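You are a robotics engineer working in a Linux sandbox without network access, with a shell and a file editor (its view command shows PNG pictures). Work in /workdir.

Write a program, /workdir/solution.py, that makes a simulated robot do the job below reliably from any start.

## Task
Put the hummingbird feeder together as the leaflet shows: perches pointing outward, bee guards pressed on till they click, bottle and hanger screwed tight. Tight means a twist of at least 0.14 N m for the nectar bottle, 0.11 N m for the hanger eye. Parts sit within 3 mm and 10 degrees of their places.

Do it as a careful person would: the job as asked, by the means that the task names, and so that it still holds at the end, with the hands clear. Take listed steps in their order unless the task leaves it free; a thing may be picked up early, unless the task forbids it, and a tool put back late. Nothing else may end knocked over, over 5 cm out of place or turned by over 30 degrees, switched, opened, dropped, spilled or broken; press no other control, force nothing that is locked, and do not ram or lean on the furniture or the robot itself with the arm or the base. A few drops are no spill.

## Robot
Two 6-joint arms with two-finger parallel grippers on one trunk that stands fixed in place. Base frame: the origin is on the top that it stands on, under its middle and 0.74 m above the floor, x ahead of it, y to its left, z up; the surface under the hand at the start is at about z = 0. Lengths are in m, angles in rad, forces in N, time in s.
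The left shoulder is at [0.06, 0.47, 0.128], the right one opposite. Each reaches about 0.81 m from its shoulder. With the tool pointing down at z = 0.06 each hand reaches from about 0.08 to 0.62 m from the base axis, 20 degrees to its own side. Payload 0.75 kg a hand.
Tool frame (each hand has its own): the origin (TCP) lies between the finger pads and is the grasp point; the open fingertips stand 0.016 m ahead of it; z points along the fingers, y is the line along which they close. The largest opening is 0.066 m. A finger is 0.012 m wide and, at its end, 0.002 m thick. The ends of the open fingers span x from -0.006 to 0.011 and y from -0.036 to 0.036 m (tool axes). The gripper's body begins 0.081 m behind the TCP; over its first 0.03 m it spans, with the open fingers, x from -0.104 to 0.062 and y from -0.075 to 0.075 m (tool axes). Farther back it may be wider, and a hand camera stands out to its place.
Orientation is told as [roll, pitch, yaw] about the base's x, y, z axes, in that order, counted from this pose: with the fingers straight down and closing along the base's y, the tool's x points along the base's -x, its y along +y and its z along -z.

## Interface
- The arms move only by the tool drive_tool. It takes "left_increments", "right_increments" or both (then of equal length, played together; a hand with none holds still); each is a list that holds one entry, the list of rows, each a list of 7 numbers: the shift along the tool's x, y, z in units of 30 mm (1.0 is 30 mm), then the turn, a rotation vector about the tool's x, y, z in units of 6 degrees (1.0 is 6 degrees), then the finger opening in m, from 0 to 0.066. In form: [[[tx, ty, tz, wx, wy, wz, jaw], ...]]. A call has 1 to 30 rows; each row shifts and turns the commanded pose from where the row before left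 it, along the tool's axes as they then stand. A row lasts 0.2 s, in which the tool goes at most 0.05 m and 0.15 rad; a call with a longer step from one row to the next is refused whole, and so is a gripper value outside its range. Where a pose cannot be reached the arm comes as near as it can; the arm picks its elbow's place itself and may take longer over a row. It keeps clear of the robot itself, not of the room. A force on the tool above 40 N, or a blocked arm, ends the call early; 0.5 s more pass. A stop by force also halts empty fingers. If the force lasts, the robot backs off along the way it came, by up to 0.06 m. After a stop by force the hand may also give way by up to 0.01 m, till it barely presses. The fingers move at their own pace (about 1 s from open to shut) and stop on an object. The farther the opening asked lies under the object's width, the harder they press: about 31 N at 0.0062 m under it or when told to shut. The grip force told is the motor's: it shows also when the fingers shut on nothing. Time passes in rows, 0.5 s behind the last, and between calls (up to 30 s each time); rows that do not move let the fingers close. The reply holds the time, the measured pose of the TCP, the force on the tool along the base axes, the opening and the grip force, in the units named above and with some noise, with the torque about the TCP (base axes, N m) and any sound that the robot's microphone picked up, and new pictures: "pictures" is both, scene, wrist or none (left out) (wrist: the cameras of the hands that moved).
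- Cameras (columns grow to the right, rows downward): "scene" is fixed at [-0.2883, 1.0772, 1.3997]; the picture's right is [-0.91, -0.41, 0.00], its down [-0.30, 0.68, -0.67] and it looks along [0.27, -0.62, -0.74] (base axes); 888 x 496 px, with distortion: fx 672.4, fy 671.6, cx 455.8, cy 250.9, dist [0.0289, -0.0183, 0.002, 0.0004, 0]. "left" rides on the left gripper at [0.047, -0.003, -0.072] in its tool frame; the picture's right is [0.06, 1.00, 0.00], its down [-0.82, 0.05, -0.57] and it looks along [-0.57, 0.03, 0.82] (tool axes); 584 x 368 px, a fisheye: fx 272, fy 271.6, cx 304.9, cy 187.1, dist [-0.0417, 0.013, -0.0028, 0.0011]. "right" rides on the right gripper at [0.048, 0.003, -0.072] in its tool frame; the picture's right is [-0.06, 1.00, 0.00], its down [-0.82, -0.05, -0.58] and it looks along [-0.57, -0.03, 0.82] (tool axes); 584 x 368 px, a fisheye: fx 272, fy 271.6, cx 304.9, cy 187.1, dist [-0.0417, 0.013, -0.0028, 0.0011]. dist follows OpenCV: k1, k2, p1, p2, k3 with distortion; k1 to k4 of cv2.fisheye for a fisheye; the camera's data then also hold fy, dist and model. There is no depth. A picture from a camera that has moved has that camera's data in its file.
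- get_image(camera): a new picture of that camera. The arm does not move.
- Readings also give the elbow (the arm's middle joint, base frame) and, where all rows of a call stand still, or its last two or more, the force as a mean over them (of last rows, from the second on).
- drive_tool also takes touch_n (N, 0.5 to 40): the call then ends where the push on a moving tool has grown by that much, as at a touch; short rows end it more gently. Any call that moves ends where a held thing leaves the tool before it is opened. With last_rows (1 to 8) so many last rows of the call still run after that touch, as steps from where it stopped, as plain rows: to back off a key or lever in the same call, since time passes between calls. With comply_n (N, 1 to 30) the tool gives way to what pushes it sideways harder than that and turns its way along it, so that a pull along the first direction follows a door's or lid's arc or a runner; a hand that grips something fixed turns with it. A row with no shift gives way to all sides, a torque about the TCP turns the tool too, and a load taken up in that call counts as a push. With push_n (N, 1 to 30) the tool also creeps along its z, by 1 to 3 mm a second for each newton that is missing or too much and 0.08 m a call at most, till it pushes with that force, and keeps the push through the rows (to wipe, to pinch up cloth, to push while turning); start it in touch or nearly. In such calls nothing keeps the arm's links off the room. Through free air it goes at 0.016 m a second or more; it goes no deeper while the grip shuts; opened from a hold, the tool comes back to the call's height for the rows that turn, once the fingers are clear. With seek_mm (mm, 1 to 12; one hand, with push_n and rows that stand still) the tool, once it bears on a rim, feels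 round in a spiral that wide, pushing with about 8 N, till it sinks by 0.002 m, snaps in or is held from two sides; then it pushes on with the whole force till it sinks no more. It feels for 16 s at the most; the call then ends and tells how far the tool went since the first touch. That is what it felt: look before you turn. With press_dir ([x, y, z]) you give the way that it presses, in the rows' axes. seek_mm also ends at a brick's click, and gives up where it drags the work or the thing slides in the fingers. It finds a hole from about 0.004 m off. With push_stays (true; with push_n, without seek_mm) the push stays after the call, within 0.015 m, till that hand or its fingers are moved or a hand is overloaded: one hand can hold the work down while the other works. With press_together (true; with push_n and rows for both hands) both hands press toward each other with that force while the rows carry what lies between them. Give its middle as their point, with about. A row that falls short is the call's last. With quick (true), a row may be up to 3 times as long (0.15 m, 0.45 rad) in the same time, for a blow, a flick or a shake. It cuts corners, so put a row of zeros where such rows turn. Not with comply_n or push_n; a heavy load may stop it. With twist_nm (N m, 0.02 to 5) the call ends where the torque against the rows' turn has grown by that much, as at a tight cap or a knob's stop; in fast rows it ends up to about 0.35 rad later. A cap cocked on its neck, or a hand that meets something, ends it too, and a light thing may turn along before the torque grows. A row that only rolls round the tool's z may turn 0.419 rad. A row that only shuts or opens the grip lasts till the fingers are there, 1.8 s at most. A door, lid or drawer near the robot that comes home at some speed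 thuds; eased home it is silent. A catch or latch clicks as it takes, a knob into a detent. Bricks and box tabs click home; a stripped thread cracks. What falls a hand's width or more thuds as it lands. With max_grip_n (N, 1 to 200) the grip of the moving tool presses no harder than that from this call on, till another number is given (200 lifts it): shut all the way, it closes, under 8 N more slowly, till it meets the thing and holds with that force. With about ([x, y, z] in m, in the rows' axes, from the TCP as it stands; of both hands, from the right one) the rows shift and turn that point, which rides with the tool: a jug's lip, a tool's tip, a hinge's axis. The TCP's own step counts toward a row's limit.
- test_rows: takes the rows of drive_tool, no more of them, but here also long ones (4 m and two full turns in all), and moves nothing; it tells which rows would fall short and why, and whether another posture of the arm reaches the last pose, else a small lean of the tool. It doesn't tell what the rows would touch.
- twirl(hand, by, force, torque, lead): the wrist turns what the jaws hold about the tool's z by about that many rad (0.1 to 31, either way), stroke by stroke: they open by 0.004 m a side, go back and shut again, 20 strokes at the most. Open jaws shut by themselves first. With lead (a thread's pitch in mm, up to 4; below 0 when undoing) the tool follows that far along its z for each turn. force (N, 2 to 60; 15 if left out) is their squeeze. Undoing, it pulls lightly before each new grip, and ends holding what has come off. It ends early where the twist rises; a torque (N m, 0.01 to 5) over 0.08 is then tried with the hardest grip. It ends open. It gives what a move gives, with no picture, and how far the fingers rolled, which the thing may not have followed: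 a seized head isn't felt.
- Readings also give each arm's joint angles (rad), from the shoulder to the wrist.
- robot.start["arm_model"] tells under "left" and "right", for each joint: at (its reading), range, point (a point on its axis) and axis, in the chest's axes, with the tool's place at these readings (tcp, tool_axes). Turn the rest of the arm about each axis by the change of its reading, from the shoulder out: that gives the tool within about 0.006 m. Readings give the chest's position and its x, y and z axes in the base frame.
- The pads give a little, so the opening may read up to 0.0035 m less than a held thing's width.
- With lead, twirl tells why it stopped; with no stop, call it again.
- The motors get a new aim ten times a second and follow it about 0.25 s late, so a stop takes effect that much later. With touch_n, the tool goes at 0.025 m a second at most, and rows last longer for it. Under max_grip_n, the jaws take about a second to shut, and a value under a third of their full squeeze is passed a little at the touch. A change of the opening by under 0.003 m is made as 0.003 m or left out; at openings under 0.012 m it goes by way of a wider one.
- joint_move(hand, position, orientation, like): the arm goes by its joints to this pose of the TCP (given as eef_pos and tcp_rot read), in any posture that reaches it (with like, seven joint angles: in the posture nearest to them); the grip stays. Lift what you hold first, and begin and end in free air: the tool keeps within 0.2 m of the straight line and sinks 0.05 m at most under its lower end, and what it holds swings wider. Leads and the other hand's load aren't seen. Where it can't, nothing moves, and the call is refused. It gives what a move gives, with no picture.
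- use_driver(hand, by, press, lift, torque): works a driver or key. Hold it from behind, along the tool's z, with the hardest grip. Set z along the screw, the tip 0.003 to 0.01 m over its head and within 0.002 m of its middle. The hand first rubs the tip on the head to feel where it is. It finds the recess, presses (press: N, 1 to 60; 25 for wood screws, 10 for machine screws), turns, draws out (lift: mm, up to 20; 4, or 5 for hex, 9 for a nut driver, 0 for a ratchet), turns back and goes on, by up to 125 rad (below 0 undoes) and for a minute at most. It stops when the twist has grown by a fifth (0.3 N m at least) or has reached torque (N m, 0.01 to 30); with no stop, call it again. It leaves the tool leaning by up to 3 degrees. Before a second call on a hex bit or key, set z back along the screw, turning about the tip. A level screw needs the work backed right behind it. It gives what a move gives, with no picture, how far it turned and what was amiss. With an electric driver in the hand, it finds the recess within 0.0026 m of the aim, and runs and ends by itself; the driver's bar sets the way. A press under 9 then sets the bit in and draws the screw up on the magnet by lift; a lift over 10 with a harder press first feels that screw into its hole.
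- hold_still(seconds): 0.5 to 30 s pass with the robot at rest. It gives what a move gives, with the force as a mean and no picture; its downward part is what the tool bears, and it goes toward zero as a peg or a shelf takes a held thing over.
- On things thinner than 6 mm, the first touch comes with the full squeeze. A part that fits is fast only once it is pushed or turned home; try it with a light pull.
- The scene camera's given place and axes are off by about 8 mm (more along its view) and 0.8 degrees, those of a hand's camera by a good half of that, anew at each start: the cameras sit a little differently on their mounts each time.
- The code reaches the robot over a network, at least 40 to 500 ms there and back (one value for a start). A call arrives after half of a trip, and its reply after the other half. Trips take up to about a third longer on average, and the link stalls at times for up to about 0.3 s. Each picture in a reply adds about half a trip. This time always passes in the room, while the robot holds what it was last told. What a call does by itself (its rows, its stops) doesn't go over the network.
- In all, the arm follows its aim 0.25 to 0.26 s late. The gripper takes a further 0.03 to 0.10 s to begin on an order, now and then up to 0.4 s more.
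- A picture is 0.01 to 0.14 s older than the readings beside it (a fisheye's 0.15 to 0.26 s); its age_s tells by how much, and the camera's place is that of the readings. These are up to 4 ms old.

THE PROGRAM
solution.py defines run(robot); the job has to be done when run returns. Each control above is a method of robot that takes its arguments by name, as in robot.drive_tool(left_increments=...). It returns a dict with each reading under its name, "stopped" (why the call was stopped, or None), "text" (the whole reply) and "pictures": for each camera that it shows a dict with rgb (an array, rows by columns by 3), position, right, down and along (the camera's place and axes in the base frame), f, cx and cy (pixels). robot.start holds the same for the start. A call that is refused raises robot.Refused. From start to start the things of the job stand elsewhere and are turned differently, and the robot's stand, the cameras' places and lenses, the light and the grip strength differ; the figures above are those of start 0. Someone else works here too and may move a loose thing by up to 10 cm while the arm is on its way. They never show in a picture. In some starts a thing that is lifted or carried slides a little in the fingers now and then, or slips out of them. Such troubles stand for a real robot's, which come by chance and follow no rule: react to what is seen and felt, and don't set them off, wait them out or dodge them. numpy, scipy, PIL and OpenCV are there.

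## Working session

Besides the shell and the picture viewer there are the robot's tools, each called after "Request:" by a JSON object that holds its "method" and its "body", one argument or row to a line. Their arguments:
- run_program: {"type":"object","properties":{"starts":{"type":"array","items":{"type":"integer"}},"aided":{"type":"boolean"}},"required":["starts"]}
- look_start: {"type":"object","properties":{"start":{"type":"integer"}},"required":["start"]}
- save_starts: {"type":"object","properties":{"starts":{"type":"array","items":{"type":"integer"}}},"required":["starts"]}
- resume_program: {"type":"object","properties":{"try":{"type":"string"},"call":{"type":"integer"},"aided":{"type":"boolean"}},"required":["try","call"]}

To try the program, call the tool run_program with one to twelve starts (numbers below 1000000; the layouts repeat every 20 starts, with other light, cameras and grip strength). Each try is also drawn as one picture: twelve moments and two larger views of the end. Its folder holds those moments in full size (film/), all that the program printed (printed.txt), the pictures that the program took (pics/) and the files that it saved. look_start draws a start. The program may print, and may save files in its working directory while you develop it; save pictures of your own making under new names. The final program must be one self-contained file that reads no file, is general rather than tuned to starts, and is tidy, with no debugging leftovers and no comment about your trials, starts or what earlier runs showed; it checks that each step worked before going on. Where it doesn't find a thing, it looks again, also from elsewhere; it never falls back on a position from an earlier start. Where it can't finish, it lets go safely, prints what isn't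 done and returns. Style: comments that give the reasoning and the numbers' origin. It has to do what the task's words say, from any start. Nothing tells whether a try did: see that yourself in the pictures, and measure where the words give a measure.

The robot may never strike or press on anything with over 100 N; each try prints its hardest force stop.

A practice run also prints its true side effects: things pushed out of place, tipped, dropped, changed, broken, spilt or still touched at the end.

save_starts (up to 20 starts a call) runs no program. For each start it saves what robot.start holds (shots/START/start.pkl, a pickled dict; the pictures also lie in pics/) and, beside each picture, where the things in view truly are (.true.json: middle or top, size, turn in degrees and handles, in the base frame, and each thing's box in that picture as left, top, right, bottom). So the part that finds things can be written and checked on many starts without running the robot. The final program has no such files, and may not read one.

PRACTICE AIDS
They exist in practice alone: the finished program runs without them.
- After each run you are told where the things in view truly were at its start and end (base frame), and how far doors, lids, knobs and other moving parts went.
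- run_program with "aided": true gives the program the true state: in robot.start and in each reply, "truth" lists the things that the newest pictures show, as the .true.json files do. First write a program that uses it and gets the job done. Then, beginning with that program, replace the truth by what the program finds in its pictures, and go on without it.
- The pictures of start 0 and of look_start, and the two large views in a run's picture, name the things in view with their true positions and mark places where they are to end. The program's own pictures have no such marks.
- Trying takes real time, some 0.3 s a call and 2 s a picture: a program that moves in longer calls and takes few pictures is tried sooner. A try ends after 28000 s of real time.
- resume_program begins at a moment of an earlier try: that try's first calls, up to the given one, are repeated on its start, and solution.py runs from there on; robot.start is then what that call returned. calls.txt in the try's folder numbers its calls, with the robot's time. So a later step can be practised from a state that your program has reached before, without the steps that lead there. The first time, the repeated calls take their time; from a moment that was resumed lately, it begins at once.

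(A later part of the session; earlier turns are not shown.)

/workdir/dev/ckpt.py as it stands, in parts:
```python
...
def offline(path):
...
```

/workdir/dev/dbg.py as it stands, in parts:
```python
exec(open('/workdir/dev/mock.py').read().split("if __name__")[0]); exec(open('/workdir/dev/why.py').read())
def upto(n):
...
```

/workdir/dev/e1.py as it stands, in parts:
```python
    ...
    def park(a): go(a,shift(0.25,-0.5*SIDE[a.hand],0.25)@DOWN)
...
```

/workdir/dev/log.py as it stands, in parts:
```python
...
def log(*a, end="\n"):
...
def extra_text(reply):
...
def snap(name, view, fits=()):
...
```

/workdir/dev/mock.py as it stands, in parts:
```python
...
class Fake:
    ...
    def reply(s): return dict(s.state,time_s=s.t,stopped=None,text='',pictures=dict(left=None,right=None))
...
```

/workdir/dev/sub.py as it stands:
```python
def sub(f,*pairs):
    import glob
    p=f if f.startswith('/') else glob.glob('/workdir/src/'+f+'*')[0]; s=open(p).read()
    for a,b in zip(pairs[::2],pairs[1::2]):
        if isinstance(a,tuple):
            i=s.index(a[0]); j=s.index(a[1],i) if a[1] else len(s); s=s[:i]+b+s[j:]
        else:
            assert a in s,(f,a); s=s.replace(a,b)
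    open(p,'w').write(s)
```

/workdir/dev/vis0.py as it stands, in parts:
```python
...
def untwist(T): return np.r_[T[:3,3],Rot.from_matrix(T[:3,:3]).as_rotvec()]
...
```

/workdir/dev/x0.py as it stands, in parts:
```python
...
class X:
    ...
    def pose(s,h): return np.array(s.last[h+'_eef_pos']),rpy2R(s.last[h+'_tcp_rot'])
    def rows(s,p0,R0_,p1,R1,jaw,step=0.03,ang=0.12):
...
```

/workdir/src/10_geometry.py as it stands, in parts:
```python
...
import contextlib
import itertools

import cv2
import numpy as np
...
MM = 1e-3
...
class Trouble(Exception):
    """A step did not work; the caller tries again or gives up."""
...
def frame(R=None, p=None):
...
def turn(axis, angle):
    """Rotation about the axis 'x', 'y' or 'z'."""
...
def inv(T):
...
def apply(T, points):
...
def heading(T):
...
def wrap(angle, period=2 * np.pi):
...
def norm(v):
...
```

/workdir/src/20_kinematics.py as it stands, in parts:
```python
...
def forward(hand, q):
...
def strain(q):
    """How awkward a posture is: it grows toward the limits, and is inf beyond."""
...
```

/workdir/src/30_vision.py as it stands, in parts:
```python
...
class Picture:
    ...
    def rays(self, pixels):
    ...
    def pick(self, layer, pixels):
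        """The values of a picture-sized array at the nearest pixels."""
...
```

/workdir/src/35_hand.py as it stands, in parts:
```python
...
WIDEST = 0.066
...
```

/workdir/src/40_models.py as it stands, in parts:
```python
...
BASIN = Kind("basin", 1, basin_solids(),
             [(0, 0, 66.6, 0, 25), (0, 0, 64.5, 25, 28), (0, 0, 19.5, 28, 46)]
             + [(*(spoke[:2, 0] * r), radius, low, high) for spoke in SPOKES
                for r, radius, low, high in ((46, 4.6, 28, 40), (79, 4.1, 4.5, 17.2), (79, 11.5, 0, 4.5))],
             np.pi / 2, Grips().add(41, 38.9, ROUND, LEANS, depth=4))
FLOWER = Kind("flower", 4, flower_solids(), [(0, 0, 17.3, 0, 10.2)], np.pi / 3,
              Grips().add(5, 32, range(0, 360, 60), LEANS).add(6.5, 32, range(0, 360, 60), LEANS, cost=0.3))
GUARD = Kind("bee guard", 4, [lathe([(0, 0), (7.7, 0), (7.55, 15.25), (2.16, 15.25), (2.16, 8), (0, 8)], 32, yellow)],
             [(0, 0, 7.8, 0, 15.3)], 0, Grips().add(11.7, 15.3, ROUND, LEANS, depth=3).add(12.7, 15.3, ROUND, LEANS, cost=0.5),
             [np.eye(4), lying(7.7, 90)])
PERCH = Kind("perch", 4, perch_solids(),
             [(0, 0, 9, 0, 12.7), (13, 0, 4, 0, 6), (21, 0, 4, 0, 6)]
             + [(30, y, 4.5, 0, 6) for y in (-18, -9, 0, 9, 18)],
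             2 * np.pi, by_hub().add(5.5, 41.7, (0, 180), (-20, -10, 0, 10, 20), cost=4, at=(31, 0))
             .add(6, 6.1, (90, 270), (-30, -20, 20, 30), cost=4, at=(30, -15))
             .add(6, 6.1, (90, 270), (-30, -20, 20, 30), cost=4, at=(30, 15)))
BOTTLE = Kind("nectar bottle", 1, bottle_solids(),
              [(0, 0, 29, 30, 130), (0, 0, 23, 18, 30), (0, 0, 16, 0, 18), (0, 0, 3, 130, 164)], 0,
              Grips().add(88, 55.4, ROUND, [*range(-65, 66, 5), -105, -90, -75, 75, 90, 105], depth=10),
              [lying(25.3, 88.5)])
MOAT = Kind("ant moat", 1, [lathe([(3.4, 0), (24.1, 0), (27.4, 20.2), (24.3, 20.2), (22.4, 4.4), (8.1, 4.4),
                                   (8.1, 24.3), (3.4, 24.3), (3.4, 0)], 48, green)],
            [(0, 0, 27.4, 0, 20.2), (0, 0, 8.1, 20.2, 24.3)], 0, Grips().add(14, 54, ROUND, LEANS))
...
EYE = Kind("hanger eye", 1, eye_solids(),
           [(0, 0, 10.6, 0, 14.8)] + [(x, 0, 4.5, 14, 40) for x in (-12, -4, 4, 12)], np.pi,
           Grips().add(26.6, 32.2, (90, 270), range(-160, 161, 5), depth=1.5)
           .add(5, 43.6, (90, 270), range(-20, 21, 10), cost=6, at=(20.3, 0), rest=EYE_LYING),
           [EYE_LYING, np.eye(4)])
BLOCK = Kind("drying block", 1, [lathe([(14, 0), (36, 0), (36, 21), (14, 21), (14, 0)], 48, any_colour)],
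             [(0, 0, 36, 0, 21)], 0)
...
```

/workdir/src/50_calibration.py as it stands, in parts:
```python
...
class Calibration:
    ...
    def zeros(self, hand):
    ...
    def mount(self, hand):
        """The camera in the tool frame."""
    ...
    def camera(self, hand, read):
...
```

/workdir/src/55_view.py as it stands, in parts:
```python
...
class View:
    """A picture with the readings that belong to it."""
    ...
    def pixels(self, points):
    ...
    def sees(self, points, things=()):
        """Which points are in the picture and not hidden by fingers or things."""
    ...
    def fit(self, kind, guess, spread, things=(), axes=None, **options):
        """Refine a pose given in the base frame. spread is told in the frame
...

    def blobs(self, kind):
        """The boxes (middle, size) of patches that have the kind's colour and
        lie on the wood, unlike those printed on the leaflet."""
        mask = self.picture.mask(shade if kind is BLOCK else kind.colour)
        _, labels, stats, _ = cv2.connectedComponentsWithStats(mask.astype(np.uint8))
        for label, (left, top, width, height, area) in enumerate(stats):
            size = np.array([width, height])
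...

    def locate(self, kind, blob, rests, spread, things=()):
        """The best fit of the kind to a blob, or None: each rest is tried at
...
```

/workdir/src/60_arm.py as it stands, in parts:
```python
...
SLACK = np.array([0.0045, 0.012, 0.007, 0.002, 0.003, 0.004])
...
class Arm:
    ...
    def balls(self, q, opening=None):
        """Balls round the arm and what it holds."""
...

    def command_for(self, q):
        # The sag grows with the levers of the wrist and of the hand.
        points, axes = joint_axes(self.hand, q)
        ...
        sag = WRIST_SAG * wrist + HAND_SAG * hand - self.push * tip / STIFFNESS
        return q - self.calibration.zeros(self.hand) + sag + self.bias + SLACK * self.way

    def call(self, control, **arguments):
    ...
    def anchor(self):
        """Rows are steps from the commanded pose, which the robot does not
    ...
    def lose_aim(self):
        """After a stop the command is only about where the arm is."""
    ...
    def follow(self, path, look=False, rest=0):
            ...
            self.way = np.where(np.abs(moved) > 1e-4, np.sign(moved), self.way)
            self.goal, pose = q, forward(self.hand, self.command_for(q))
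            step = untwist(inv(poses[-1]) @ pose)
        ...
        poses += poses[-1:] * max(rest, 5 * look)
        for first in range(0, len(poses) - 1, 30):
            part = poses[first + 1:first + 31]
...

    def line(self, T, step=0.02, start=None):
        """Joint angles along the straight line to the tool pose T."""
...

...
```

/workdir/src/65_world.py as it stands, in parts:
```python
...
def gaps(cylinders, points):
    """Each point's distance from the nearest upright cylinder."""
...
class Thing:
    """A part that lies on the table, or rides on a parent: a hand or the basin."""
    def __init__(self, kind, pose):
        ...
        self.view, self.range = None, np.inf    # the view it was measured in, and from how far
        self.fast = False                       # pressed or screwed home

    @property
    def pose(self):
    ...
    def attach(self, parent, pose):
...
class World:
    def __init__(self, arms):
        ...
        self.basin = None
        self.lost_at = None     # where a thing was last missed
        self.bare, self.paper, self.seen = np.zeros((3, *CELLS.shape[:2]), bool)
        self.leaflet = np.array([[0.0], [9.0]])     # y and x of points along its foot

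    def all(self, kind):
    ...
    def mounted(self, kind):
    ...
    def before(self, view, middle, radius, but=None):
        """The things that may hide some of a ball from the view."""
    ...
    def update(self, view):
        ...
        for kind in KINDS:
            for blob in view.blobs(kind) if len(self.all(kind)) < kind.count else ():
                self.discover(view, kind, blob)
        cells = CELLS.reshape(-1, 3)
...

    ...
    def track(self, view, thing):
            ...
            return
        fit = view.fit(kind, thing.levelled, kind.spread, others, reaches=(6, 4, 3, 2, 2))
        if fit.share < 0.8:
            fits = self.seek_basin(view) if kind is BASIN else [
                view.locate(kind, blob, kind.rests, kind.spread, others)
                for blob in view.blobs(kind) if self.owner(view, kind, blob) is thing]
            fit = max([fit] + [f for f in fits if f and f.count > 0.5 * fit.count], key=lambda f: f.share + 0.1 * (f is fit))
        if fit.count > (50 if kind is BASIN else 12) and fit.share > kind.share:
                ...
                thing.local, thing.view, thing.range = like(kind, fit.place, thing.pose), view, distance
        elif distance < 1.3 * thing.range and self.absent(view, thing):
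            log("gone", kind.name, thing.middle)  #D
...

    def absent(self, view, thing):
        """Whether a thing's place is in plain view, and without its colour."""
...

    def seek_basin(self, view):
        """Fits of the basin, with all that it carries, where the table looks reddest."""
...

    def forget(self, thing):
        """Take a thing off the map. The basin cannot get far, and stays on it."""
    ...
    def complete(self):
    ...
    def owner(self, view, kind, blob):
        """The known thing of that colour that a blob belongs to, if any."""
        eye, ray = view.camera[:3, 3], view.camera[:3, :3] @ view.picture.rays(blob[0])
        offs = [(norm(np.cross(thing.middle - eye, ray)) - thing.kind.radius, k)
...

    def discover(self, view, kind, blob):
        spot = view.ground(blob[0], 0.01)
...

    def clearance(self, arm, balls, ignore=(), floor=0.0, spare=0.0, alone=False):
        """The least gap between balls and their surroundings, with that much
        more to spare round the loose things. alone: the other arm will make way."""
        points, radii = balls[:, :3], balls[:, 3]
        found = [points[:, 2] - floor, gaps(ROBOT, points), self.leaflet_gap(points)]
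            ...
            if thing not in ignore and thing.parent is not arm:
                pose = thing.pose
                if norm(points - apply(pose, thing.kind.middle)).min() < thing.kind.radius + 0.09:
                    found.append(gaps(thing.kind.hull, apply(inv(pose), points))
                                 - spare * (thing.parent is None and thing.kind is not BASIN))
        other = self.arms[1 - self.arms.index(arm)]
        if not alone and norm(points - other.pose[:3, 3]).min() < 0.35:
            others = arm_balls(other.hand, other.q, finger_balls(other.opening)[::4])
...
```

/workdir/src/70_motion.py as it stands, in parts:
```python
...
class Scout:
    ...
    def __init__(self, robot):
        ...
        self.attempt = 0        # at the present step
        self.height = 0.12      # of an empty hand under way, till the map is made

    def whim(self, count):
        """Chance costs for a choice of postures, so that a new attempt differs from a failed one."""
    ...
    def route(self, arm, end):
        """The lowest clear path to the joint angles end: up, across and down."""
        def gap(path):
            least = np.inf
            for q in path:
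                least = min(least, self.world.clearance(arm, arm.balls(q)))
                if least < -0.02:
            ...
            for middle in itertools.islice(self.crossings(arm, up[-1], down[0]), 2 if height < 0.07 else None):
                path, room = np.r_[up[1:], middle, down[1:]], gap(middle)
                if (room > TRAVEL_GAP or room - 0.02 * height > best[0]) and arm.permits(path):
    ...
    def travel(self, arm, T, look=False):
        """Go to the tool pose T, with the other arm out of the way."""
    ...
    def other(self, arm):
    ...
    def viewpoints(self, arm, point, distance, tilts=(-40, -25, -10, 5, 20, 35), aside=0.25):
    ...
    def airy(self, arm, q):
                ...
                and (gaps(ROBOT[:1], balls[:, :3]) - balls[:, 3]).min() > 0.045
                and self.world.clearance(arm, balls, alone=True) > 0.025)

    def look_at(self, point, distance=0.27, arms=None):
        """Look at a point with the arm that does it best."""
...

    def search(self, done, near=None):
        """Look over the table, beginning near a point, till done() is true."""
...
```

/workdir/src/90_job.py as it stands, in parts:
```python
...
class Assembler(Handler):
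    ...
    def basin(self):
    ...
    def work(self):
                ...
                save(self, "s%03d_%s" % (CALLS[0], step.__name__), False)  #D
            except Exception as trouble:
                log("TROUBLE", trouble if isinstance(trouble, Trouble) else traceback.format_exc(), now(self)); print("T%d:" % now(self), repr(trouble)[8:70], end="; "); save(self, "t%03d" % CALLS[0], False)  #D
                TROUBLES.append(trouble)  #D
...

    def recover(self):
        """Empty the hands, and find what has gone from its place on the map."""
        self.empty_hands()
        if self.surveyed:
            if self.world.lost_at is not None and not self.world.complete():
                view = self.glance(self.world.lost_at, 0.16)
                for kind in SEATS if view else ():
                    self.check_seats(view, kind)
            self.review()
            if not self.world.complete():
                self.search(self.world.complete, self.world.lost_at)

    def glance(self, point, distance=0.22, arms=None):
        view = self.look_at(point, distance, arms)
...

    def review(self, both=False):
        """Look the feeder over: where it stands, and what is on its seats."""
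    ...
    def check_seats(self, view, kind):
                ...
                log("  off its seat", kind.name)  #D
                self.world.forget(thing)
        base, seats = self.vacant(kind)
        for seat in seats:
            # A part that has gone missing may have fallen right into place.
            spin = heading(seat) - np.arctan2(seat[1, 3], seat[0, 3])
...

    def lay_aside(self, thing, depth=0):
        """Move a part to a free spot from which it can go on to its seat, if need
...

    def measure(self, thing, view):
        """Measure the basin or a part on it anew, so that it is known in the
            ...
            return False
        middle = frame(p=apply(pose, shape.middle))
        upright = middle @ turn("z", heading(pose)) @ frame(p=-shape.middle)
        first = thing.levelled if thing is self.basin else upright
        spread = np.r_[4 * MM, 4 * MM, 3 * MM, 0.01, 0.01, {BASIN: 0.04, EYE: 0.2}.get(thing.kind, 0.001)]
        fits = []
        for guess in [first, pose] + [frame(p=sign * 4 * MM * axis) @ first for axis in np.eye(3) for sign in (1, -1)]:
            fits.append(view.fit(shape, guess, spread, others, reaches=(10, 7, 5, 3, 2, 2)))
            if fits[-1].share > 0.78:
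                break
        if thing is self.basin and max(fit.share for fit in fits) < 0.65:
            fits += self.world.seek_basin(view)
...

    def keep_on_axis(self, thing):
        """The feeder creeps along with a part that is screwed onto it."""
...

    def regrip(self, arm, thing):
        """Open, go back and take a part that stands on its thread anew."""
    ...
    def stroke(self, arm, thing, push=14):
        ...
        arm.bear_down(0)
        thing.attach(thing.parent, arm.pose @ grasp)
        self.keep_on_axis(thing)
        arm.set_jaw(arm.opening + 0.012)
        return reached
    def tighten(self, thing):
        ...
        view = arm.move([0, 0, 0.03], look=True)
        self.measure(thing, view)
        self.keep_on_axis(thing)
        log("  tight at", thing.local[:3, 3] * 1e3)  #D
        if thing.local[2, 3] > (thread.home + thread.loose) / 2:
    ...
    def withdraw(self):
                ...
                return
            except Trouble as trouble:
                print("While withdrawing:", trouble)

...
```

```bash
cd /workdir && cat dev/lib.py dev/build.sh dev/mm.sh; cat > /tmp/t1.py <<'E'
exec(open('/workdir/dev/lib.py').read())
S=offline('/workdir/runs/026_start58/t524.pkl'); v=S.view
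S0=offline(sorted(glob.glob('/workdir/runs/026_start58/s5*_add_perch.pkl'))[-1])
b=S0.world.all(BOTTLE)[0]
print(b.middle, norm(b.middle-v.camera[:3,3]))
fits=[]
for k in (BOTTLE,BOTTLE.close):
    f=v.fit(k,b.levelled,BOTTLE.spread,[],reaches=(6,4,3,2,2)); fits.append(f)
    print(k.name,f.share,f.count,f.inner,(apply(f.place,BOTTLE.middle)-b.middle)*1e3,np.degrees(untwist(inv(b.pose)@f.place)[3:]))
os.chdir('/tmp'); snap('x',v,fits[:1])
E
python3 /tmp/t1.py; grep -n -B8 -A12 "cannot be made out" runs/026_start58/log.txt | cut -c1-180
```

```text
import glob,pickle,sys,os,time
for _f in sorted(glob.glob('/workdir/src/[1-9]*.py')): exec(compile(open(_f).read(),_f,'exec'))
exec(open('/workdir/dev/log.py').read()); exec(open('/workdir/dev/mont.py').read())
np.set_printoptions(precision=2,suppress=True,linewidth=200)
def draw(pic,items,c=None,w=584,h=368,sc=2):
    c=(292,184) if c is None else c
    M=np.array([[-sc,0,w*sc/2+sc*c[0]],[0,-sc,h*sc/2+sc*c[1]]],float)
    im=cv2.warpAffine(pic.rgb.clip(0,255).astype(np.uint8),M,(int(w*sc),int(h*sc)),flags=cv2.INTER_CUBIC)
    for uv,col in items:
        for p in uv@M[:,:2].T+M[:,2]: cv2.circle(im,(int(p[0]*16),int(p[1]*16)),11,col,-1,cv2.LINE_AA,4)
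    return im
def drawfit(pic,f,w=200,h=160,sc=2):
    uv=f.line['pixels']; return draw(pic,[(uv[f.good],(0,255,0)),(uv[~f.good],(0,80,255))],(uv.max(0)+uv.min(0))/2,w,h,sc)
exec(open('/workdir/dev/ckpt.py').read())
#!/bin/bash
# build.sh [extra files]: concatenates the modules (and dev extras) into solution.py
cd /workdir; cat src/[0-9]*.py "$@" > solution.py; python3 -m py_compile solution.py && wc -l solution.py
#!/bin/bash
# mm.sh from to : mock on two cores
cd /workdir; export OMP_NUM_THREADS=1 OPENBLAS_NUM_THREADS=1
timeout 570 python3 dev/mock.py $(seq $1 2 $2) > /tmp/m1 2>&1 &
timeout 570 python3 dev/mock.py $(seq $(($1+1)) 2 $2) > /tmp/m2 2>&1; wait
cat /tmp/m1 /tmp/m2 | sort -n > /tmp/m; echo "clean: $(grep -c '^[0-9]*: ok' /tmp/m) of $(wc -l < /tmp/m)"; grep -v '^[0-9]*: ok' /tmp/m | sed "s/['()]//g" | cut -c1-200
[ 0.56 -0.28  0.03] 0.12291524543959319
nectar bottle 0.24056603773584906 51 0.5769230769230769 [-0.88 -1.37 -1.75] [ 0.15 -1.72 -0.65]
cap 0.4429530201342282 66 0.7142857142857143 [-3.04 -4.31  3.31] [ 1.15  0.05 -0.09]
363-SAVED s512_add_perch 1149.1
364-STEP add_bottle 1149.1
365-  see basin share 0.89 0.77 n 161 tries 1 z 0.3 tilt [-13.  -6.] d [-0.1  0.2 -1.2] 125
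366-hover nectar bottle right cost 4.9 q [ 0.39  0.73  0.96 -0.01  1.47 -0.94] False 126
367-hover nectar bottle right cost 4.8 q [ 0.39  0.73  0.96 -0.01  1.47 -0.94] False 127
368-hover nectar bottle right cost 4.8 q [ 0.39  0.73  0.96 -0.01  1.47 -0.94] False 128
369-hover nectar bottle right cost 4.8 q [ 0.39  0.73  0.96 -0.01  1.47 -0.94] False 129
370-hover nectar bottle right cost 4.8 q [ 0.39  0.73  0.96 -0.01  1.47 -0.94] False 130
371:TROUBLE the nectar bottle cannot be made out 1172.4
372-SAVED t524 1172.4
373-  seated nectar bottle share 0.00 0.00 n 0 [-0.  0. -0.] [0. 0. 0.] 131
374-review right True [206.843  -9.186   0.527] 132
375-  seated nectar bottle share 0.07 0.14 n 16 [-0.904 -2.319 -1.014] [-6.1 -2.9  0.9] 133
376-review left True [205.974  -9.649   1.725] 134
377-  seated nectar bottle share 0.12 0.18 n 28 [ 0.194  0.012 -1.746] [ 1.6  1.7 -3.1] 135
378-search right [ 0.56 -0.28] 7985 17
379-STEP add_bottle 1203.7
380-  see basin share 0.96 0.84 n 173 tries 1 z 0.9 tilt [-11.  -2.] d [ 0.8  0.2 -0.8] 136
381-hover nectar bottle right cost 5.1 q [ 0.37  0.7   1.01  0.04  1.41 -1.04] True 137
382-  at grip share 0.77 off [-0.471  0.205 -0.091] lag [ 0.873 -0.024  0.138] z -2.4 138
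383-  grip 0.0536 28.0
```

```bash
cd /workdir && cp /tmp/snaps/001_x.jpg pics/a.jpg; ls /tmp/snaps
```

```text
001_x.jpg
```

View /workdir/pics/a.jpg

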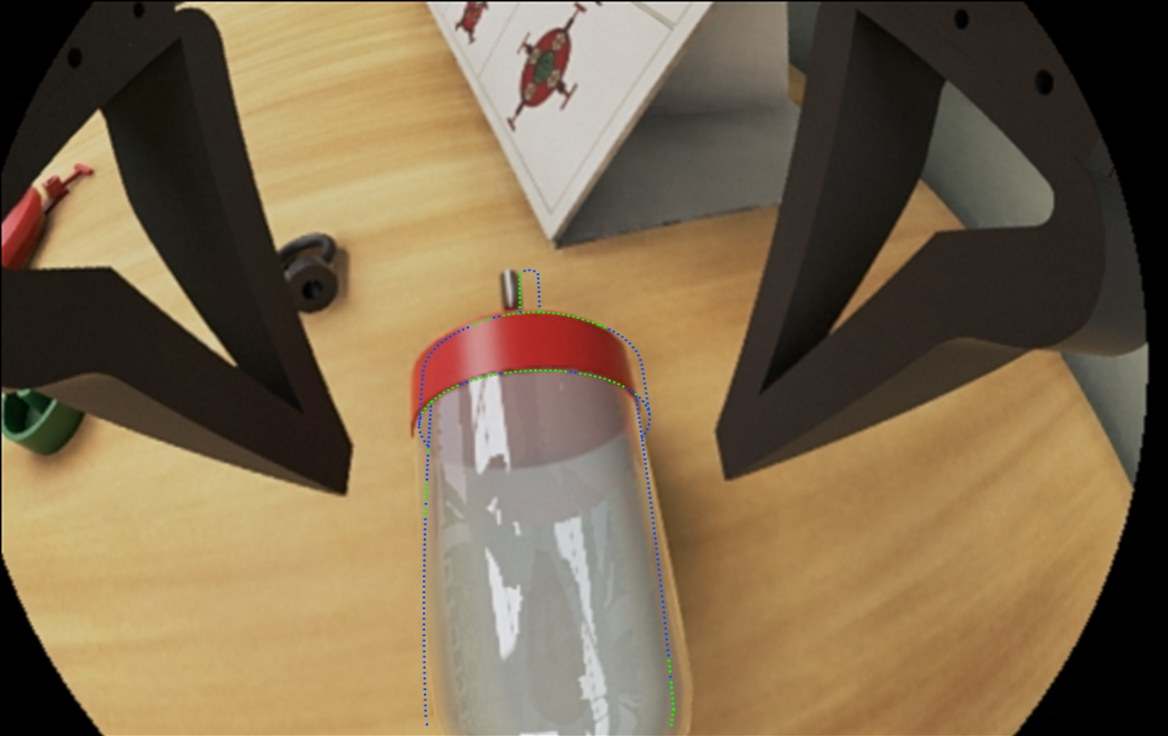

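```bash
cd /workdir && cat > /tmp/t1.py <<'E'
exec(open('/workdir/dev/lib.py').read())
S=offline('/workdir/runs/026_start58/t524.pkl'); v=S.view
S0=offline(sorted(glob.glob('/workdir/runs/026_start58/s5*_add_perch.pkl'))[-1])
b=S0.world.all(BOTTLE)[0]
rng=np.random.default_rng(0)
for reaches in ((6,4,3,2,2),(12,8,5,3,2,2),(16,12,8,5,3,2,2),(20,16,12,8,5,3,2,2)):
  for k in (BOTTLE,BOTTLE.close):
    f=v.fit(k,b.levelled,BOTTLE.spread,[],reaches=reaches)
    print(reaches,k.name,round(f.share,2),f.count,round(f.inner,2),(apply(f.place,BOTTLE.middle)-b.middle)*1e3,np.degrees(untwist(inv(b.pose)@f.place)[3:]),end=' ')
    out=[]
    for _ in range(12):
        P=frame(p=b.middle+np.r_[rng.normal(size=2)*.004,0])@turn('z',rng.normal()*.06)@frame(p=-b.middle)@b.levelled
        out.append(v.fit(k,P,BOTTLE.spread,[],reaches=reaches).share)
    print(np.sort(out))
print([ (bl, v.locate(BOTTLE,bl,BOTTLE.rests,BOTTLE.spread)) for bl in v.blobs(BOTTLE)])
E
python3 /tmp/t1.py
```

```text
(6, 4, 3, 2, 2) nectar bottle 0.24 51 0.58 [-0.88 -1.37 -1.75] [ 0.15 -1.72 -0.65] [0.24 0.26 0.27 0.27 0.3  0.31 0.48 0.48 0.49 0.5  0.54 0.65]
(6, 4, 3, 2, 2) cap 0.44 66 0.71 [-3.04 -4.31  3.31] [ 1.15  0.05 -0.09] [0.39 0.43 0.47 0.49 0.49 0.5  0.51 0.64 0.76 0.8  0.83 0.84]
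(12, 8, 5, 3, 2, 2) nectar bottle 0.62 134 0.56 [-0.37  0.25 -3.8 ] [-4.22 -4.09  0.42] [0.44 0.61 0.62 0.62 0.62 0.62 0.62 0.63 0.63 0.64 0.65 0.65]
(12, 8, 5, 3, 2, 2) cap 0.79 116 0.17 [-0.57 -0.22 -3.12] [-4.09 -3.58 -0.1 ] [0.54 0.8  0.82 0.82 0.82 0.82 0.82 0.82 0.83 0.83 0.84 0.84]
(16, 12, 8, 5, 3, 2, 2) nectar bottle 0.65 141 0.55 [-0.36  0.25 -3.8 ] [-4.23 -4.11  0.35] [0.47 0.62 0.63 0.63 0.63 0.63 0.63 0.64 0.65 0.66 0.66 0.66]
(16, 12, 8, 5, 3, 2, 2) cap 0.82 117 0.12 [-0.55 -0.24 -3.09] [-4.12 -3.57  0.09] [0.58 0.81 0.82 0.82 0.82 0.82 0.83 0.83 0.84 0.84 0.85 0.85]
(20, 16, 12, 8, 5, 3, 2, 2) nectar bottle 0.63 136 0.56 [-0.36  0.25 -3.8 ] [-4.23 -4.09  0.46] [0.16 0.61 0.61 0.62 0.62 0.62 0.62 0.64 0.65 0.65 0.65 0.66]
(20, 16, 12, 8, 5, 3, 2, 2) cap 0.83 120 0.12 [-0.58 -0.15 -3.19] [-4.06 -3.67 -0.38] [0.76 0.82 0.83 0.83 0.83 0.83 0.83 0.83 0.83 0.83 0.83 0.85]
[((array([362.5, 180.5]), array([30, 48], dtype=int32)), None), ((array([304., 192.]), array([75, 45], dtype=int32)), None), ((array([556. , 271.5]), array([11, 14], dtype=int32)), None), ((array([544. , 281.5]), array([11,  8], dtype=int32)), None)]
```

```bash
cd /workdir && cat > /tmp/e.py <<'E'
exec(open('/workdir/dev/sub.py').read())
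sub('10','import itertools\n','import itertools\nimport re\n')
sub('60','''    def command_for(self, q):
''','''    def command_for(self, q, way=0):
''',
'sag + self.bias + SLACK * self.way','sag + self.bias + SLACK * way',
'''            self.goal, pose = q, forward(self.hand, self.command_for(q))''','''            self.goal, pose = q, forward(self.hand, self.command_for(q, self.way))''',
('''        for first in range(0, len(poses) - 1, 30):''','''    def line('''),
'''        short = 0.0
        for first in range(0, len(poses) - 1, 30):
            part = poses[first + 1:first + 31]
            wanted = {"pictures": "wrist"} if look and first + 31 >= len(poses) else {}
            self.call("drive_tool", **{self.hand + "_increments": [self.rows(self.aim, part)]}, **wanted)
            self.aim = part[-1]
            # Near its feet the robot holds the hand back a little, which does no harm.
            short += max(map(float, re.findall(r"short by ([\\d.]+) m", self.reply["text"])), default=0)
            if self.reply["stopped"] or short > 0.012:
                log("STOP", self.hand, self.reply["stopped"], extra_text(self.reply))  #D
                self.lose_aim()
                raise Trouble(f"the {self.hand} arm stopped: {self.reply['stopped'] or 'out of reach'}")
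        view = View(self, self.reply["pictures"][self.hand]) if look else None
        if short:
            self.anchor()
        return view

''')
sub('55','''    def blobs(self, kind):
        """The boxes (middle, size) of patches that have the kind's colour and
        lie on the wood, unlike those printed on the leaflet."""
        mask = self.picture.mask(shade if kind is BLOCK else kind.colour)
        _, labels, stats, _ = cv2.connectedComponentsWithStats(mask.astype(np.uint8))
''','''    def blobs(self, kind, but=()):
        """The boxes (middle, size) of patches that have the kind's colour and lie
        on the wood, unlike those printed on the leaflet; but for these things."""
        mask = self.picture.mask(shade if kind is BLOCK else kind.colour).astype(np.uint8)
        known = np.zeros_like(mask)
        for thing in but:
            for face in self.pixels(apply(thing.pose, thing.kind.mesh.vertices))[thing.kind.mesh.faces]:
                cv2.fillConvexPoly(known, face.round().astype(np.int32), 1)
        _, _, stats, _ = cv2.connectedComponentsWithStats(mask * (1 - cv2.dilate(known, np.ones((5, 5)))))
''')
sub('65','''        self.fast = False                       # pressed or screwed home
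''','''        self.fast = False                       # pressed or screwed home
        self.doubts = 0                         # views in a row that did not show it on its seat
''',
'''        self.lost_at = None     # where a thing was last missed
''','''        self.lost_at = None     # where a thing was last missed
        self.leeway = 0.0       # how far the feeder may be from its place on the map
''',
'''            for blob in view.blobs(kind) if len(self.all(kind)) < kind.count else ():
''','''            # A perch that lies against the basin would make one red patch with it.
            but = [basin for basin in self.all(BASIN) if kind is PERCH and basin.view is view]
            for blob in view.blobs(kind, but) if len(self.all(kind)) < kind.count else ():
''',
'''        if fit.share < 0.8:
            fits = self.seek_basin(view) if kind is BASIN else [
''','''        if fit.share < 0.8:
            reach = min(kind.spread[0] * view.picture.focal[0] / distance, 16)
            fits = [view.fit(kind, thing.levelled, kind.spread, others, reaches=np.geomspace(reach, 2, 7))]
            fits += self.seek_basin(view) if kind is BASIN else [
''',
('''    def absent(self, view, thing):''','''    def seek_basin('''),
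'''    def colouring(self, view, thing):
        """The share of a thing's place that has its colour; nan if that is not in plain view."""
        kind = thing.kind
        points = apply(thing.pose, kind.cloud[kind.cloud_solid == 0])
        shown = view.sees(points, self.before(view, thing.middle, kind.radius, thing))
        if shown.mean() < 0.6:
            return np.nan
        return view.picture.pick(view.picture.mask(kind.colour), view.pixels(points[shown])).mean()

''',
'and self.absent(view, thing):','and self.colouring(view, thing) < 0.15:',
('''        eye, ray = view.camera[:3, 3], view.camera[:3, :3] @ view.picture.rays(blob[0])''','''    def discover('''),
'''        def off(thing):
            # A thing of the same kind may have been moved a little.
            if thing.kind is kind:
                return norm(np.cross(thing.middle - eye, ray)) - kind.radius - 12 * MM
            return norm(np.cross(apply(thing.pose, thing.kind.cloud) - eye, ray)).min() - 8 * MM

        eye, ray = view.camera[:3, 3], view.camera[:3, :3] @ view.picture.rays(blob[0])
        return min((thing for thing in self.things if kind.colour in thing.kind.mesh.colours and off(thing) < 0),
                   key=off, default=None)

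''',
('''                pose = thing.pose
                if norm(points''','''        other = self.arms[1 - self.arms.index(arm)]'''),
'''                pose = thing.pose
                loose = thing.parent is None and thing.kind is not BASIN
                leeway = self.leeway * (not loose)
                if norm(points - apply(pose, thing.kind.middle)).min() < thing.kind.radius + leeway + 0.09:
                    found.append(gaps(thing.kind.hull + [0, 0, leeway, 0, 0], apply(inv(pose), points)) - spare * loose)
''')
sub('90',
('''    def recover(self):''','''    def glance('''),
'''    def recover(self):
        """Empty the hands, and find what has gone from its place on the map."""
        # Someone may have moved the feeder by 10 cm; till it is seen again, it gets a wide berth.
        self.world.leeway = 0.1 * len(self.world.mounted(BOTTLE))
        self.empty_hands()
        if self.surveyed:
            self.review()
            if self.world.lost_at is not None and not self.world.complete():
                self.check_seats(self.glance(self.world.lost_at, 0.16))
            self.search(self.world.complete, self.world.lost_at)

''',
('''    def review(self, both=False):''','''    def lay_aside('''),
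'''    def review(self):
        """Look the feeder over: where it stands, and what is on its seats."""
        for arm in sorted(self.arms, key=lambda arm: norm(arm.pose[:3, 3] - self.basin.middle)):
            self.basin.range = np.inf
            view = self.glance(self.basin.middle + [0, 0, 0.05 * len(self.world.mounted(BOTTLE))], arms=[arm])
            log("review", arm.hand, view and self.basin.view is view, self.basin.pose[:3, 3] * 1e3, view and snap("review", view))  #D
            if view and self.basin.view is view:
                self.world.leeway = 0.0
                self.check_seats(view)
                if self.world.complete() and not any(thing.doubts for thing in self.world.things):
                    break
        self.world.leeway = 0.0

    def check_seats(self, view):
        """Bring the map up to date with what a view shows on the feeder."""
        world = self.world
        for kind in SEATS if view else ():
            # What is fast cannot come off, nor can what lies under it.
            covered = any(cover.fast for cover in world.mounted({FLOWER: GUARD, MOAT: EYE}.get(kind)))
            for thing in [thing for thing in world.mounted(kind) if not (thing.fast or covered)]:
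                colouring = world.colouring(view, thing)
                if colouring >= 0 and self.seated(view, thing):
                    thing.view, thing.doubts = view, 0
                elif colouring >= 0:
                    thing.doubts += 1 + (colouring < 0.15)
                    log("  doubt", kind.name, thing.doubts, "colouring %.2f" % colouring)  #D
                    if thing.doubts > 1:
                        world.forget(thing)
            base, seats = self.vacant(kind)
            for seat in seats:
                # A part that has gone missing may have fallen right into place.
                spin = heading(seat) - np.arctan2(seat[1, 3], seat[0, 3])
                if len(world.all(kind)) < kind.count and abs(wrap(spin)) <= kind.period / 2 + 1e-6 and any(
                        np.allclose(seat, free) for free in self.vacant(kind)[1]):
                    thing = Thing(kind, seat)
                    thing.parent, thing.view = base, view
                    if self.seated(view, thing, 0.7):
                        world.things.append(thing)

    def inspect(self):
        """The perches only stand on their pegs, so at the end each has to be seen there again."""
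        for perch in self.world.mounted(PERCH):
            perch.view = None
        self.review()
        for perch in self.world.mounted(PERCH):
            used = []
            while perch.view is None and perch in self.world.things and len(used) < 3:
                view = self.look_at(perch.middle, 0.18, unlike=used)
                used.append(view.camera[:3, 3] if view else np.zeros(3))
                if view and self.measure(self.basin, view):
                    self.check_seats(view)
        self.inspected = True

''',
('''        middle = frame(p=apply(pose, shape.middle))''','''            fits.append(view.fit(shape'''),
'''        middle = frame(p=apply(pose, shape.middle))
        first = thing.levelled if thing is self.basin else middle @ turn("z", heading(pose)) @ frame(p=-shape.middle)
        spread = np.r_[4 * MM, 4 * MM, 3 * MM, 0.01, 0.01, {BASIN: 0.04, EYE: 0.2}.get(thing.kind, 0.001)]
        axes = np.eye(3)
        if thing.fast or thing.kind is MOAT:
            # Its height is known, which keeps one rim from being taken for another.
            first[2, 3], spread[2], axes = LEVELS[thing.kind], 0.25 * MM, axes[:2]
        fits = []
        for guess in [first, pose] + [frame(p=sign * 4 * MM * axis) @ first for axis in axes for sign in (1, -1)]:
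''',
'''            self.world.forget(thing)
            raise Trouble(f"the {thing.kind.name} is not where it was")
        thing.attach(thing.parent, fit.place)
''','''            thing.doubts += thing is not self.basin and not thing.fast
            raise Trouble(f"the {thing.kind.name} is not where it was")
        self.keep_on_axis(thing, fit.place)
''',
('''    def keep_on_axis(self, thing):''','''    def regrip('''),'',
'''    def measure(self, thing, view):''','''    def keep_on_axis(self, thing, pose):
        """Note the pose of the basin or of a part over its middle: the whole
        feeder creeps along with a part that is worked on."""
        self.basin.local = frame(p=(pose - self.basin.pose)[:3, 3] * [1, 1, 0]) @ self.basin.levelled
        thing.attach(thing.parent, pose)

    def measure(self, thing, view):''',
'''        thing.attach(thing.parent, arm.pose @ grasp)
        self.keep_on_axis(thing)
''','''        self.keep_on_axis(thing, arm.pose @ grasp)
''',
'''        self.measure(thing, view)
        self.keep_on_axis(thing)
''','''        self.measure(thing, view)
''',
'''            except Trouble as trouble:
                print("While withdrawing:", trouble)''','''            except Exception as trouble:
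                print("While withdrawing:", trouble)''')
sub('70',
('''    def look_at(self''','''    def search('''),
'''    def look_at(self, point, distance=0.27, arms=None, unlike=None):
        """Look at a point with the arm that does it best. With unlike, a list of
        places, the camera keeps away from these, and nothing may hide the point."""
        def fresh(arm, q):
            eye = (forward(arm.hand, q) @ self.calibration.mount(arm.hand))[:3, 3]
            sight = np.c_[np.linspace(point, eye, 16)[5:], np.full(11, 0.015)]
            return self.world.clearance(arm, sight, alone=True) > 0 and all(norm(eye - place) > 0.07 for place in unlike)

        options = []
        for arm in arms or self.arms:
            for farther in (0, 0.06, 0.12):
                q, steep = self.viewpoints(arm, point, distance + farther)
                cost = (strain(q) + 6 * (1 - steep) + 25 * farther + 0.4 * norm(q - arm.goal)
                        + self.whim(len(q)))
                options += zip(cost, itertools.repeat(arm), q)
        for _, arm, q in sorted(options, key=lambda option: option[0]):
            if self.airy(arm, q) and (unlike is None or fresh(arm, q)):
                self.park(self.other(arm))
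                arm.jaw = arm.jaw if arm.held else WIDEST
                return self.travel(arm, forward(arm.hand, q), look=True)
        return None

''')
E
python3 /tmp/e.py && dev/build.sh dev/log.py dev/ckpt.py && python3 dev/check.py; grep -n "absent\|keep_on_axis\|check_seats\|command_for" src/* dev/*.py | cut -c1-160
```

```text
2374 solution.py
unused local side joint_axes
unused local points __init__
unused local ring flower_solids
unused local to_camera covers
unused local reach locate
unused local way before
unused local spot calibrate
unused local attempt calibrate
unused local covered check_seats
unused local taken vacant
unused local q press_guard
unused local kinds restore
unused local n restore
unused local T restore
unused globals ['offline', 'run', 'time']
unknown attrs ['BORDER_REPLICATE', 'CC_STAT_WIDTH', 'GaussianBlur', 'INTER_CUBIC', 'LINE_AA', 'MORPH_OPEN', 'Refused', '__dict__', 'arm', 'as_euler', 'as_matrix', 'as_rotvec', 'at', 'choice', 'circle', 'connectedComponentsWithStats', 'default_rng', 'dilate', 'fillConvexPoly', 'findall', 'format_exc', 'from_euler', 'from_matrix', 'from_rotvec', 'getcwd', 'grip', 'imwrite', 'islice', 'lift', 'makedirs', 'morphologyEx', 'namedtuple', 'pitch', 'poses', 'product', 'remap', 'suppress', 'svd', 'test_rows', 'tight', 'warpAffine']
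unused methods []
src/60_arm.py:61:    def command_for(self, q, way=0):
src/60_arm.py:85:        q = self.command_for(self.goal)
src/60_arm.py:96:        self.aim = forward(self.hand, self.command_for(self.goal))
src/60_arm.py:108:        poses = [forward(self.hand, self.command_for(q)) for q in path[::-(len(path) // 30 + 1)][::-1]]
src/60_arm.py:124:            self.goal, pose = q, forward(self.hand, self.command_for(q, self.way))
src/90_job.py:117:                self.check_seats(self.glance(self.world.lost_at, 0.16))
src/90_job.py:134:                self.check_seats(view)
src/90_job.py:139:    def check_seats(self, view):
src/90_job.py:176:                    self.check_seats(view)
src/90_job.py:233:    def keep_on_axis(self, thing, pose):
src/90_job.py:266:        self.keep_on_axis(thing, fit.place)
src/90_job.py:511:        self.keep_on_axis(thing, arm.pose @ grasp)
dev/e1.py:24:        v=a.follow(np.r_[p1,p2,p3],look=look); log.append((a.hand,a.read,a.command_for(a.goal),a.way.copy(),a.reply['stopped']))
dev/e1.py:38:        a.anchor(); print('anchor lag',((a.command_for(a.goal)-a.read)*1e3).round()); park(a)
dev/e4.py:6:    def rec(tag): data.append((tag, arm.reply["time_s"], arm.goal.copy(), arm.command_for(arm.goal), arm.read.copy(), arm.bias.copy(), arm.way.copy(
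dev/mock.py:37:Arm.command_for=lambda s,q:q
dev/mock.py:84:World.absent=lambda *a:False
```

```bash
cd /workdir && cat > /tmp/e.py <<'E'
exec(open('/workdir/dev/sub.py').read())
sub('65','''        self.leeway = 0.0       # how far the feeder may be from its place on the map
''','',
('''    def clearance(self, arm''','''        points, radii = balls'''),
'''    def clearance(self, arm, balls, ignore=(), floor=0.0, spare=0.0, berth=0.0, alone=False):
        """The least gap between balls and their surroundings, with that much more to spare
        round the loose things and that berth beside the feeder. alone: the other arm will make way."""
''',
('''                leeway = self.leeway''','''        other = self.arms[1 - self.arms.index(arm)]'''),
'''                if norm(points - apply(pose, thing.kind.middle)).min() < thing.kind.radius + berth + 0.09:
                    hull = thing.kind.hull + [0, 0, berth * (not loose), 0, 0]
                    found.append(gaps(hull, apply(inv(pose), points)) - spare * loose)
''')
sub('70','''        self.height = 0.12      # of an empty hand under way, till the map is made
''','''        self.height = 0.12      # of an empty hand under way, till the map is made
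        self.berth = 0.0        # how far the feeder may be from its place on the map
''',
'''        def gap(path):''','''        def gap(path, berth=0.0):''',
'self.world.clearance(arm, arm.balls(q)))','self.world.clearance(arm, arm.balls(q), berth=berth))',
'gap(middle)','gap(middle, self.berth)',
'self.world.clearance(arm, balls, alone=True) > 0.025)','self.world.clearance(arm, balls, berth=self.berth, alone=True) > 0.025)')
sub('90','self.world.leeway','self.berth',
'''            thing.doubts += thing is not self.basin and not thing.fast
''','',
'''        self.keep_on_axis(thing, fit.place)
''','''        self.keep_on_axis(thing, fit.place)
        thing.view = view
''',
'thing.doubts += 1 + (colouring < 0.15)','thing.doubts += 2 if colouring < 0.15 else self.basin.view is view')
sub('/workdir/dev/mock.py','World.absent=lambda *a:False','World.colouring=lambda *a:1.','lambda s,q:q','lambda s,q,w=0:q')
E
python3 /tmp/e.py; cat > /tmp/t2.py <<'E'
exec(open('/workdir/dev/lib.py').read())
def snap(*a,**k): return ''
for f in sorted(glob.glob('/workdir/runs/*/s*_inspect.pkl')):
    S=offline(f); v=S.view; print(f.split('/')[3],v.hand,'dist %.2f'%norm(v.camera[:3,3]-S.basin.middle))
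    for t in S.world.things:
        if isinstance(t.parent,Thing) and t.kind in (PERCH,BOTTLE,MOAT,EYE):
            c=S.world.colouring(v,t)
            if c>=0:
                print('   col %.2f'%c,end=''); r=S.seated(v,t)
                if not r: print('      ^^^ NOT')
E
python3 /tmp/t2.py
```

```text
021_start30 left dist 0.27
   col 1.00  seated perch share 0.61 1.00 n 17 [ 0.1   1.06 -0.15] [1.5 2.  0.8] 
   col 0.98  seated hanger eye share 0.75 0.50 n 97 [ 0.31 -1.01  0.35] [ 3.9  0.7 30.5] 
   col 0.97  seated perch share 0.89 0.76 n 48 [ 0.01 -0.09 -0.67] [-1.8  7.6  0. ] 
   col 0.99  seated perch share 0.89 0.74 n 51 [ 0.3  -0.11 -0.59] [0.9 7.2 0.3] 
021_start31 left dist 0.26
   col 0.99  seated perch share 0.88 0.86 n 61 [-0.35 -0.41 -0.36] [-0.1  6.9 -0. ] 
   col 0.87  seated ant moat share 0.73 0.94 n 63 [-0.01  0.58  0.49] [-0.1  0.5  1. ] 
   col 0.85  seated hanger eye share 0.92 0.64 n 109 [ 1.12 -0.58  0.4 ] [ 0.1  0.5 17.1] 
021_start36 left dist 0.26
   col 0.85  seated ant moat share 0.60 0.34 n 38 [-1.33 -1.4  -0.25] [-0.8  0.1  0.3] 
   col 0.90  seated hanger eye share 0.42 0.35 n 55 [-1.08 -0.17  0.69] [-2.5 -2.7 11.2] 
      ^^^ NOT
   col 0.95  seated perch share 0.87 0.83 n 46 [-0.17  0.23 -0.58] [-0.2  7.9  0.9] 
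   col 0.98  seated perch share 0.41 1.00 n 13 [0.07 0.04 0.19] [-7.2  1.2  1.6] 
      ^^^ NOT
   col 0.97  seated perch share 0.89 0.88 n 57 [ 0.3  0.5 -0.7] [0.4 7.  0.3] 
021_start38 left dist 0.26
   col 0.81  seated hanger eye share 0.98 0.45 n 92 [-1.26  0.47 -0.89] [ 3.   1.7 -2.9] 
   col 0.98  seated perch share 0.89 0.38 n 41 [-1.22  0.67 -0.77] [-3.   3.1 -2. ] 
   col 0.97  seated perch share 0.90 0.88 n 61 [-0.19  0.27 -0.36] [-0.1  6.9  0.2] 
   col 0.86  seated ant moat share 0.39 0.92 n 20 [-0.74  0.12 -0.88] [-0.3 -0.5  2.1] 
021_start39 left dist 0.27
   col 0.88  seated ant moat share 0.71 0.38 n 47 [ 0.23 -0.34 -0.35] [4.9 0.7 1.2] 
   col 0.93  seated hanger eye share 0.47 0.16 n 43 [-0.38 -1.18  0.28] [-0.5  3.   8.3] 
      ^^^ NOT
   col 0.95  seated perch share 0.88 0.70 n 44 [-0.19  0.31 -0.55] [-0.8  7.6  0. ] 
   col 0.99  seated perch share 0.89 0.85 n 54 [ 0.29  0.06 -0.68] [ 0.1  6.9 -0.1] 
   col 1.00  seated perch share 0.50 0.94 n 14 [ 0.14 -0.45 -0.56] [-6.8  1.5 -0.2] 
      ^^^ NOT
026_start40 left dist 0.26
   col 0.85  seated ant moat share 0.19 0.60 n 10 [ 0.98 -0.11 -0.63] [ 0.3 -1.9 -3.3] 
      ^^^ NOT
   col 0.69  seated hanger eye share 0.89 0.09 n 82 [-1.69  0.38 -0.9 ] [ 0.4 -0.6 17.1] 
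   col 0.95  seated perch share 0.89 0.79 n 47 [ 0.13 -0.   -0.04] [-1.3  7.8 -0.7] 
   col 0.98  seated perch share 0.92 0.83 n 54 [-0.29 -0.41 -0.46] [0.9 7.2 0.2] 
026_start41 left dist 0.27
   col 0.97  seated perch share 0.69 1.00 n 35 [-0.42  0.01 -0.69] [-8.7  4.   2.1] 
   col 0.99  seated perch share 0.81 0.88 n 57 [-0.11  0.22 -0.7 ] [0.  6.4 0.4] 
   col 0.89  seated perch share 0.83 0.79 n 40 [-1.06  0.17 -1.48] [-1.6  2.1 -0.7] 
   col 0.90  seated hanger eye share 0.49 0.29 n 70 [ 1.29 -0.68  1.47] [-5.9  7.5 18.7] 
      ^^^ NOT
   col 0.82  seated ant moat share 0.73 0.93 n 63 [-0.65 -2.63  1.61] [ 0.3  0.  -4.4] 
026_start43 left dist 0.26
   col 0.86  seated ant moat share 0.65 0.40 n 42 [ 0.27  0.18 -0.19] [-4.2  2.8 -1. ] 
   col 0.98  seated perch share 0.89 0.57 n 49 [ 0.21 -0.2  -0.57] [ 0.2  6.1 -0.3] 
   col 0.96  seated perch share 0.73 0.80 n 44 [ 0.18 -0.23 -0.85] [-1.8  7.5  0.8] 
   col 0.95  seated hanger eye share 0.61 0.12 n 84 [1.42 0.08 0.96] [ -3.4   4.3 -30. ] 
   col 0.96  seated perch share 0.27 0.76 n 8 [ 1.65  1.13 -0.19] [-1.6  1.4 -0.2] 
      ^^^ NOT
026_start44 left dist 0.26
   col 0.99  seated perch share 0.57 0.93 n 20 [-0.15  0.74  0.39] [-2.4  2.9 -0.1] 
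   col 1.00  seated perch share 0.89 0.83 n 65 [-0.12 -0.28 -0.45] [ 5.   5.2 -0.1] 
   col 0.83  seated hanger eye share 0.98 0.08 n 92 [ 1.16  1.23 -0.03] [-0.7  0.5  9.2] 
   col 0.84  seated ant moat share 0.37 0.90 n 19 [-0.55 -0.44  0.17] [ 0.2 -0.6  1.2] 
026_start52 left dist 0.26
   col 0.91  seated ant moat share 0.43 0.61 n 23 [ 1.66  1.05 -0.5 ] [ 1.3 -1.2  0. ] 
   col 0.98  seated perch share 0.92 0.65 n 47 [-0.05 -0.23 -0.75] [0.6 6.7 0.4] 
   col 0.79  seated hanger eye share 0.57 0.44 n 65 [ 2.63  0.92 -0.14] [ 2.   0.1 -8.8] 
   col 0.96  seated perch share 0.93 0.86 n 56 [-0.19  0.51 -0.38] [-0.1  7.1  0.2] 
026_start58 left dist 0.26
   col 0.89  seated hanger eye share 0.95 0.00 n 90 [-0.52  1.09  2.14] [ 1.7  2.1 17.4] 
   col 0.96  seated perch share 0.87 0.57 n 47 [ 0.12 -0.02 -0.81] [-1.1  7.4 -0.4] 
   col 0.98  seated perch share 0.89 0.63 n 49 [ 0.01 -0.68 -0.59] [1.3 6.8 0.3] 
   col 0.90  seated ant moat share 0.57 0.39 n 28 [-1.11  0.94  0.79] [-0.4 -0.6 -0.3] 
```

```bash
cd /workdir && cat > /tmp/t2.py <<'E'
exec(open('/workdir/dev/lib.py').read())
def snap(*a,**k): return ''
def log(*a,**k): L[:]=a
L=[]
for f in sorted(glob.glob('/workdir/runs/*/s*_inspect.pkl'))+sorted(glob.glob('/workdir/runs/026*/s*_add_perch.pkl'))[3::4]:
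    S=offline(f); v=S.view; print(f.split('/')[3],end=': ')
    for t in S.world.mounted(PERCH):
        oth=S.world.before(v,t.middle,PERCH.radius,t)
        sh=v.sees(apply(t.pose,PERCH.cloud),oth)
        if sh.mean()>.3:
            r=S.seated(v,t); print('%s hub %.2f all %.2f d %.2f %s |'%('ok ' if r else 'NOT',sh[PERCH.cloud_solid==0].mean(),sh.mean(),norm(t.middle-v.camera[:3,3]),L[2][6:10]),end=' ')
    print()
E
python3 /tmp/t2.py
```

```text
021_start30: ok  hub 0.82 all 0.40 d 0.26 0.61 | ok  hub 0.78 all 0.90 d 0.30 0.89 | ok  hub 0.80 all 0.90 d 0.29 0.89 | 
021_start31: ok  hub 0.08 all 0.32 d 0.33 0.80 | ok  hub 0.84 all 0.93 d 0.26 0.88 | ok  hub 0.58 all 0.80 d 0.30 0.80 | 
021_start36: ok  hub 0.74 all 0.85 d 0.30 0.87 | NOT hub 0.82 all 0.40 d 0.25 0.41 | ok  hub 0.81 all 0.91 d 0.28 0.89 | 
021_start38: ok  hub 0.60 all 0.81 d 0.30 0.89 | ok  hub 0.82 all 0.92 d 0.26 0.90 | 
021_start39: ok  hub 0.73 all 0.87 d 0.30 0.88 | ok  hub 0.85 all 0.93 d 0.29 0.89 | NOT hub 0.80 all 0.40 d 0.26 0.50 | 
026_start40: ok  hub 0.70 all 0.86 d 0.29 0.89 | ok  hub 0.79 all 0.91 d 0.28 0.92 | 
026_start41: ok  hub 0.80 all 0.56 d 0.26 0.69 | ok  hub 0.83 all 0.92 d 0.28 0.81 | ok  hub 0.65 all 0.83 d 0.31 0.83 | 
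026_start43: ok  hub 0.78 all 0.89 d 0.30 0.89 | ok  hub 0.78 all 0.90 d 0.29 0.73 | NOT hub 0.83 all 0.41 d 0.25 0.27 | 
026_start44: ok  hub 0.78 all 0.41 d 0.24 0.57 | ok  hub 0.86 all 0.94 d 0.25 0.89 | ok  hub 0.46 all 0.74 d 0.31 0.75 | ok  hub 0.24 all 0.65 d 0.32 0.97 | 
026_start52: ok  hub 0.73 all 0.87 d 0.29 0.92 | ok  hub 0.74 all 0.88 d 0.27 0.93 | 
026_start58: ok  hub 0.75 all 0.89 d 0.28 0.87 | ok  hub 0.79 all 0.90 d 0.28 0.89 | 
026_start40: ok  hub 0.63 all 0.82 d 0.13 0.95 | 
026_start41: ok  hub 0.62 all 0.82 d 0.13 0.94 | 
026_start43: ok  hub 0.63 all 0.82 d 0.14 0.95 | 
026_start44: ok  hub 0.79 all 0.91 d 0.12 0.81 | 
026_start52: ok  hub 0.58 all 0.80 d 0.15 0.94 | 
026_start53: ok  hub 0.61 all 0.81 d 0.14 0.96 | 
026_start58: ok  hub 0.84 all 0.93 d 0.12 0.87 | 
```

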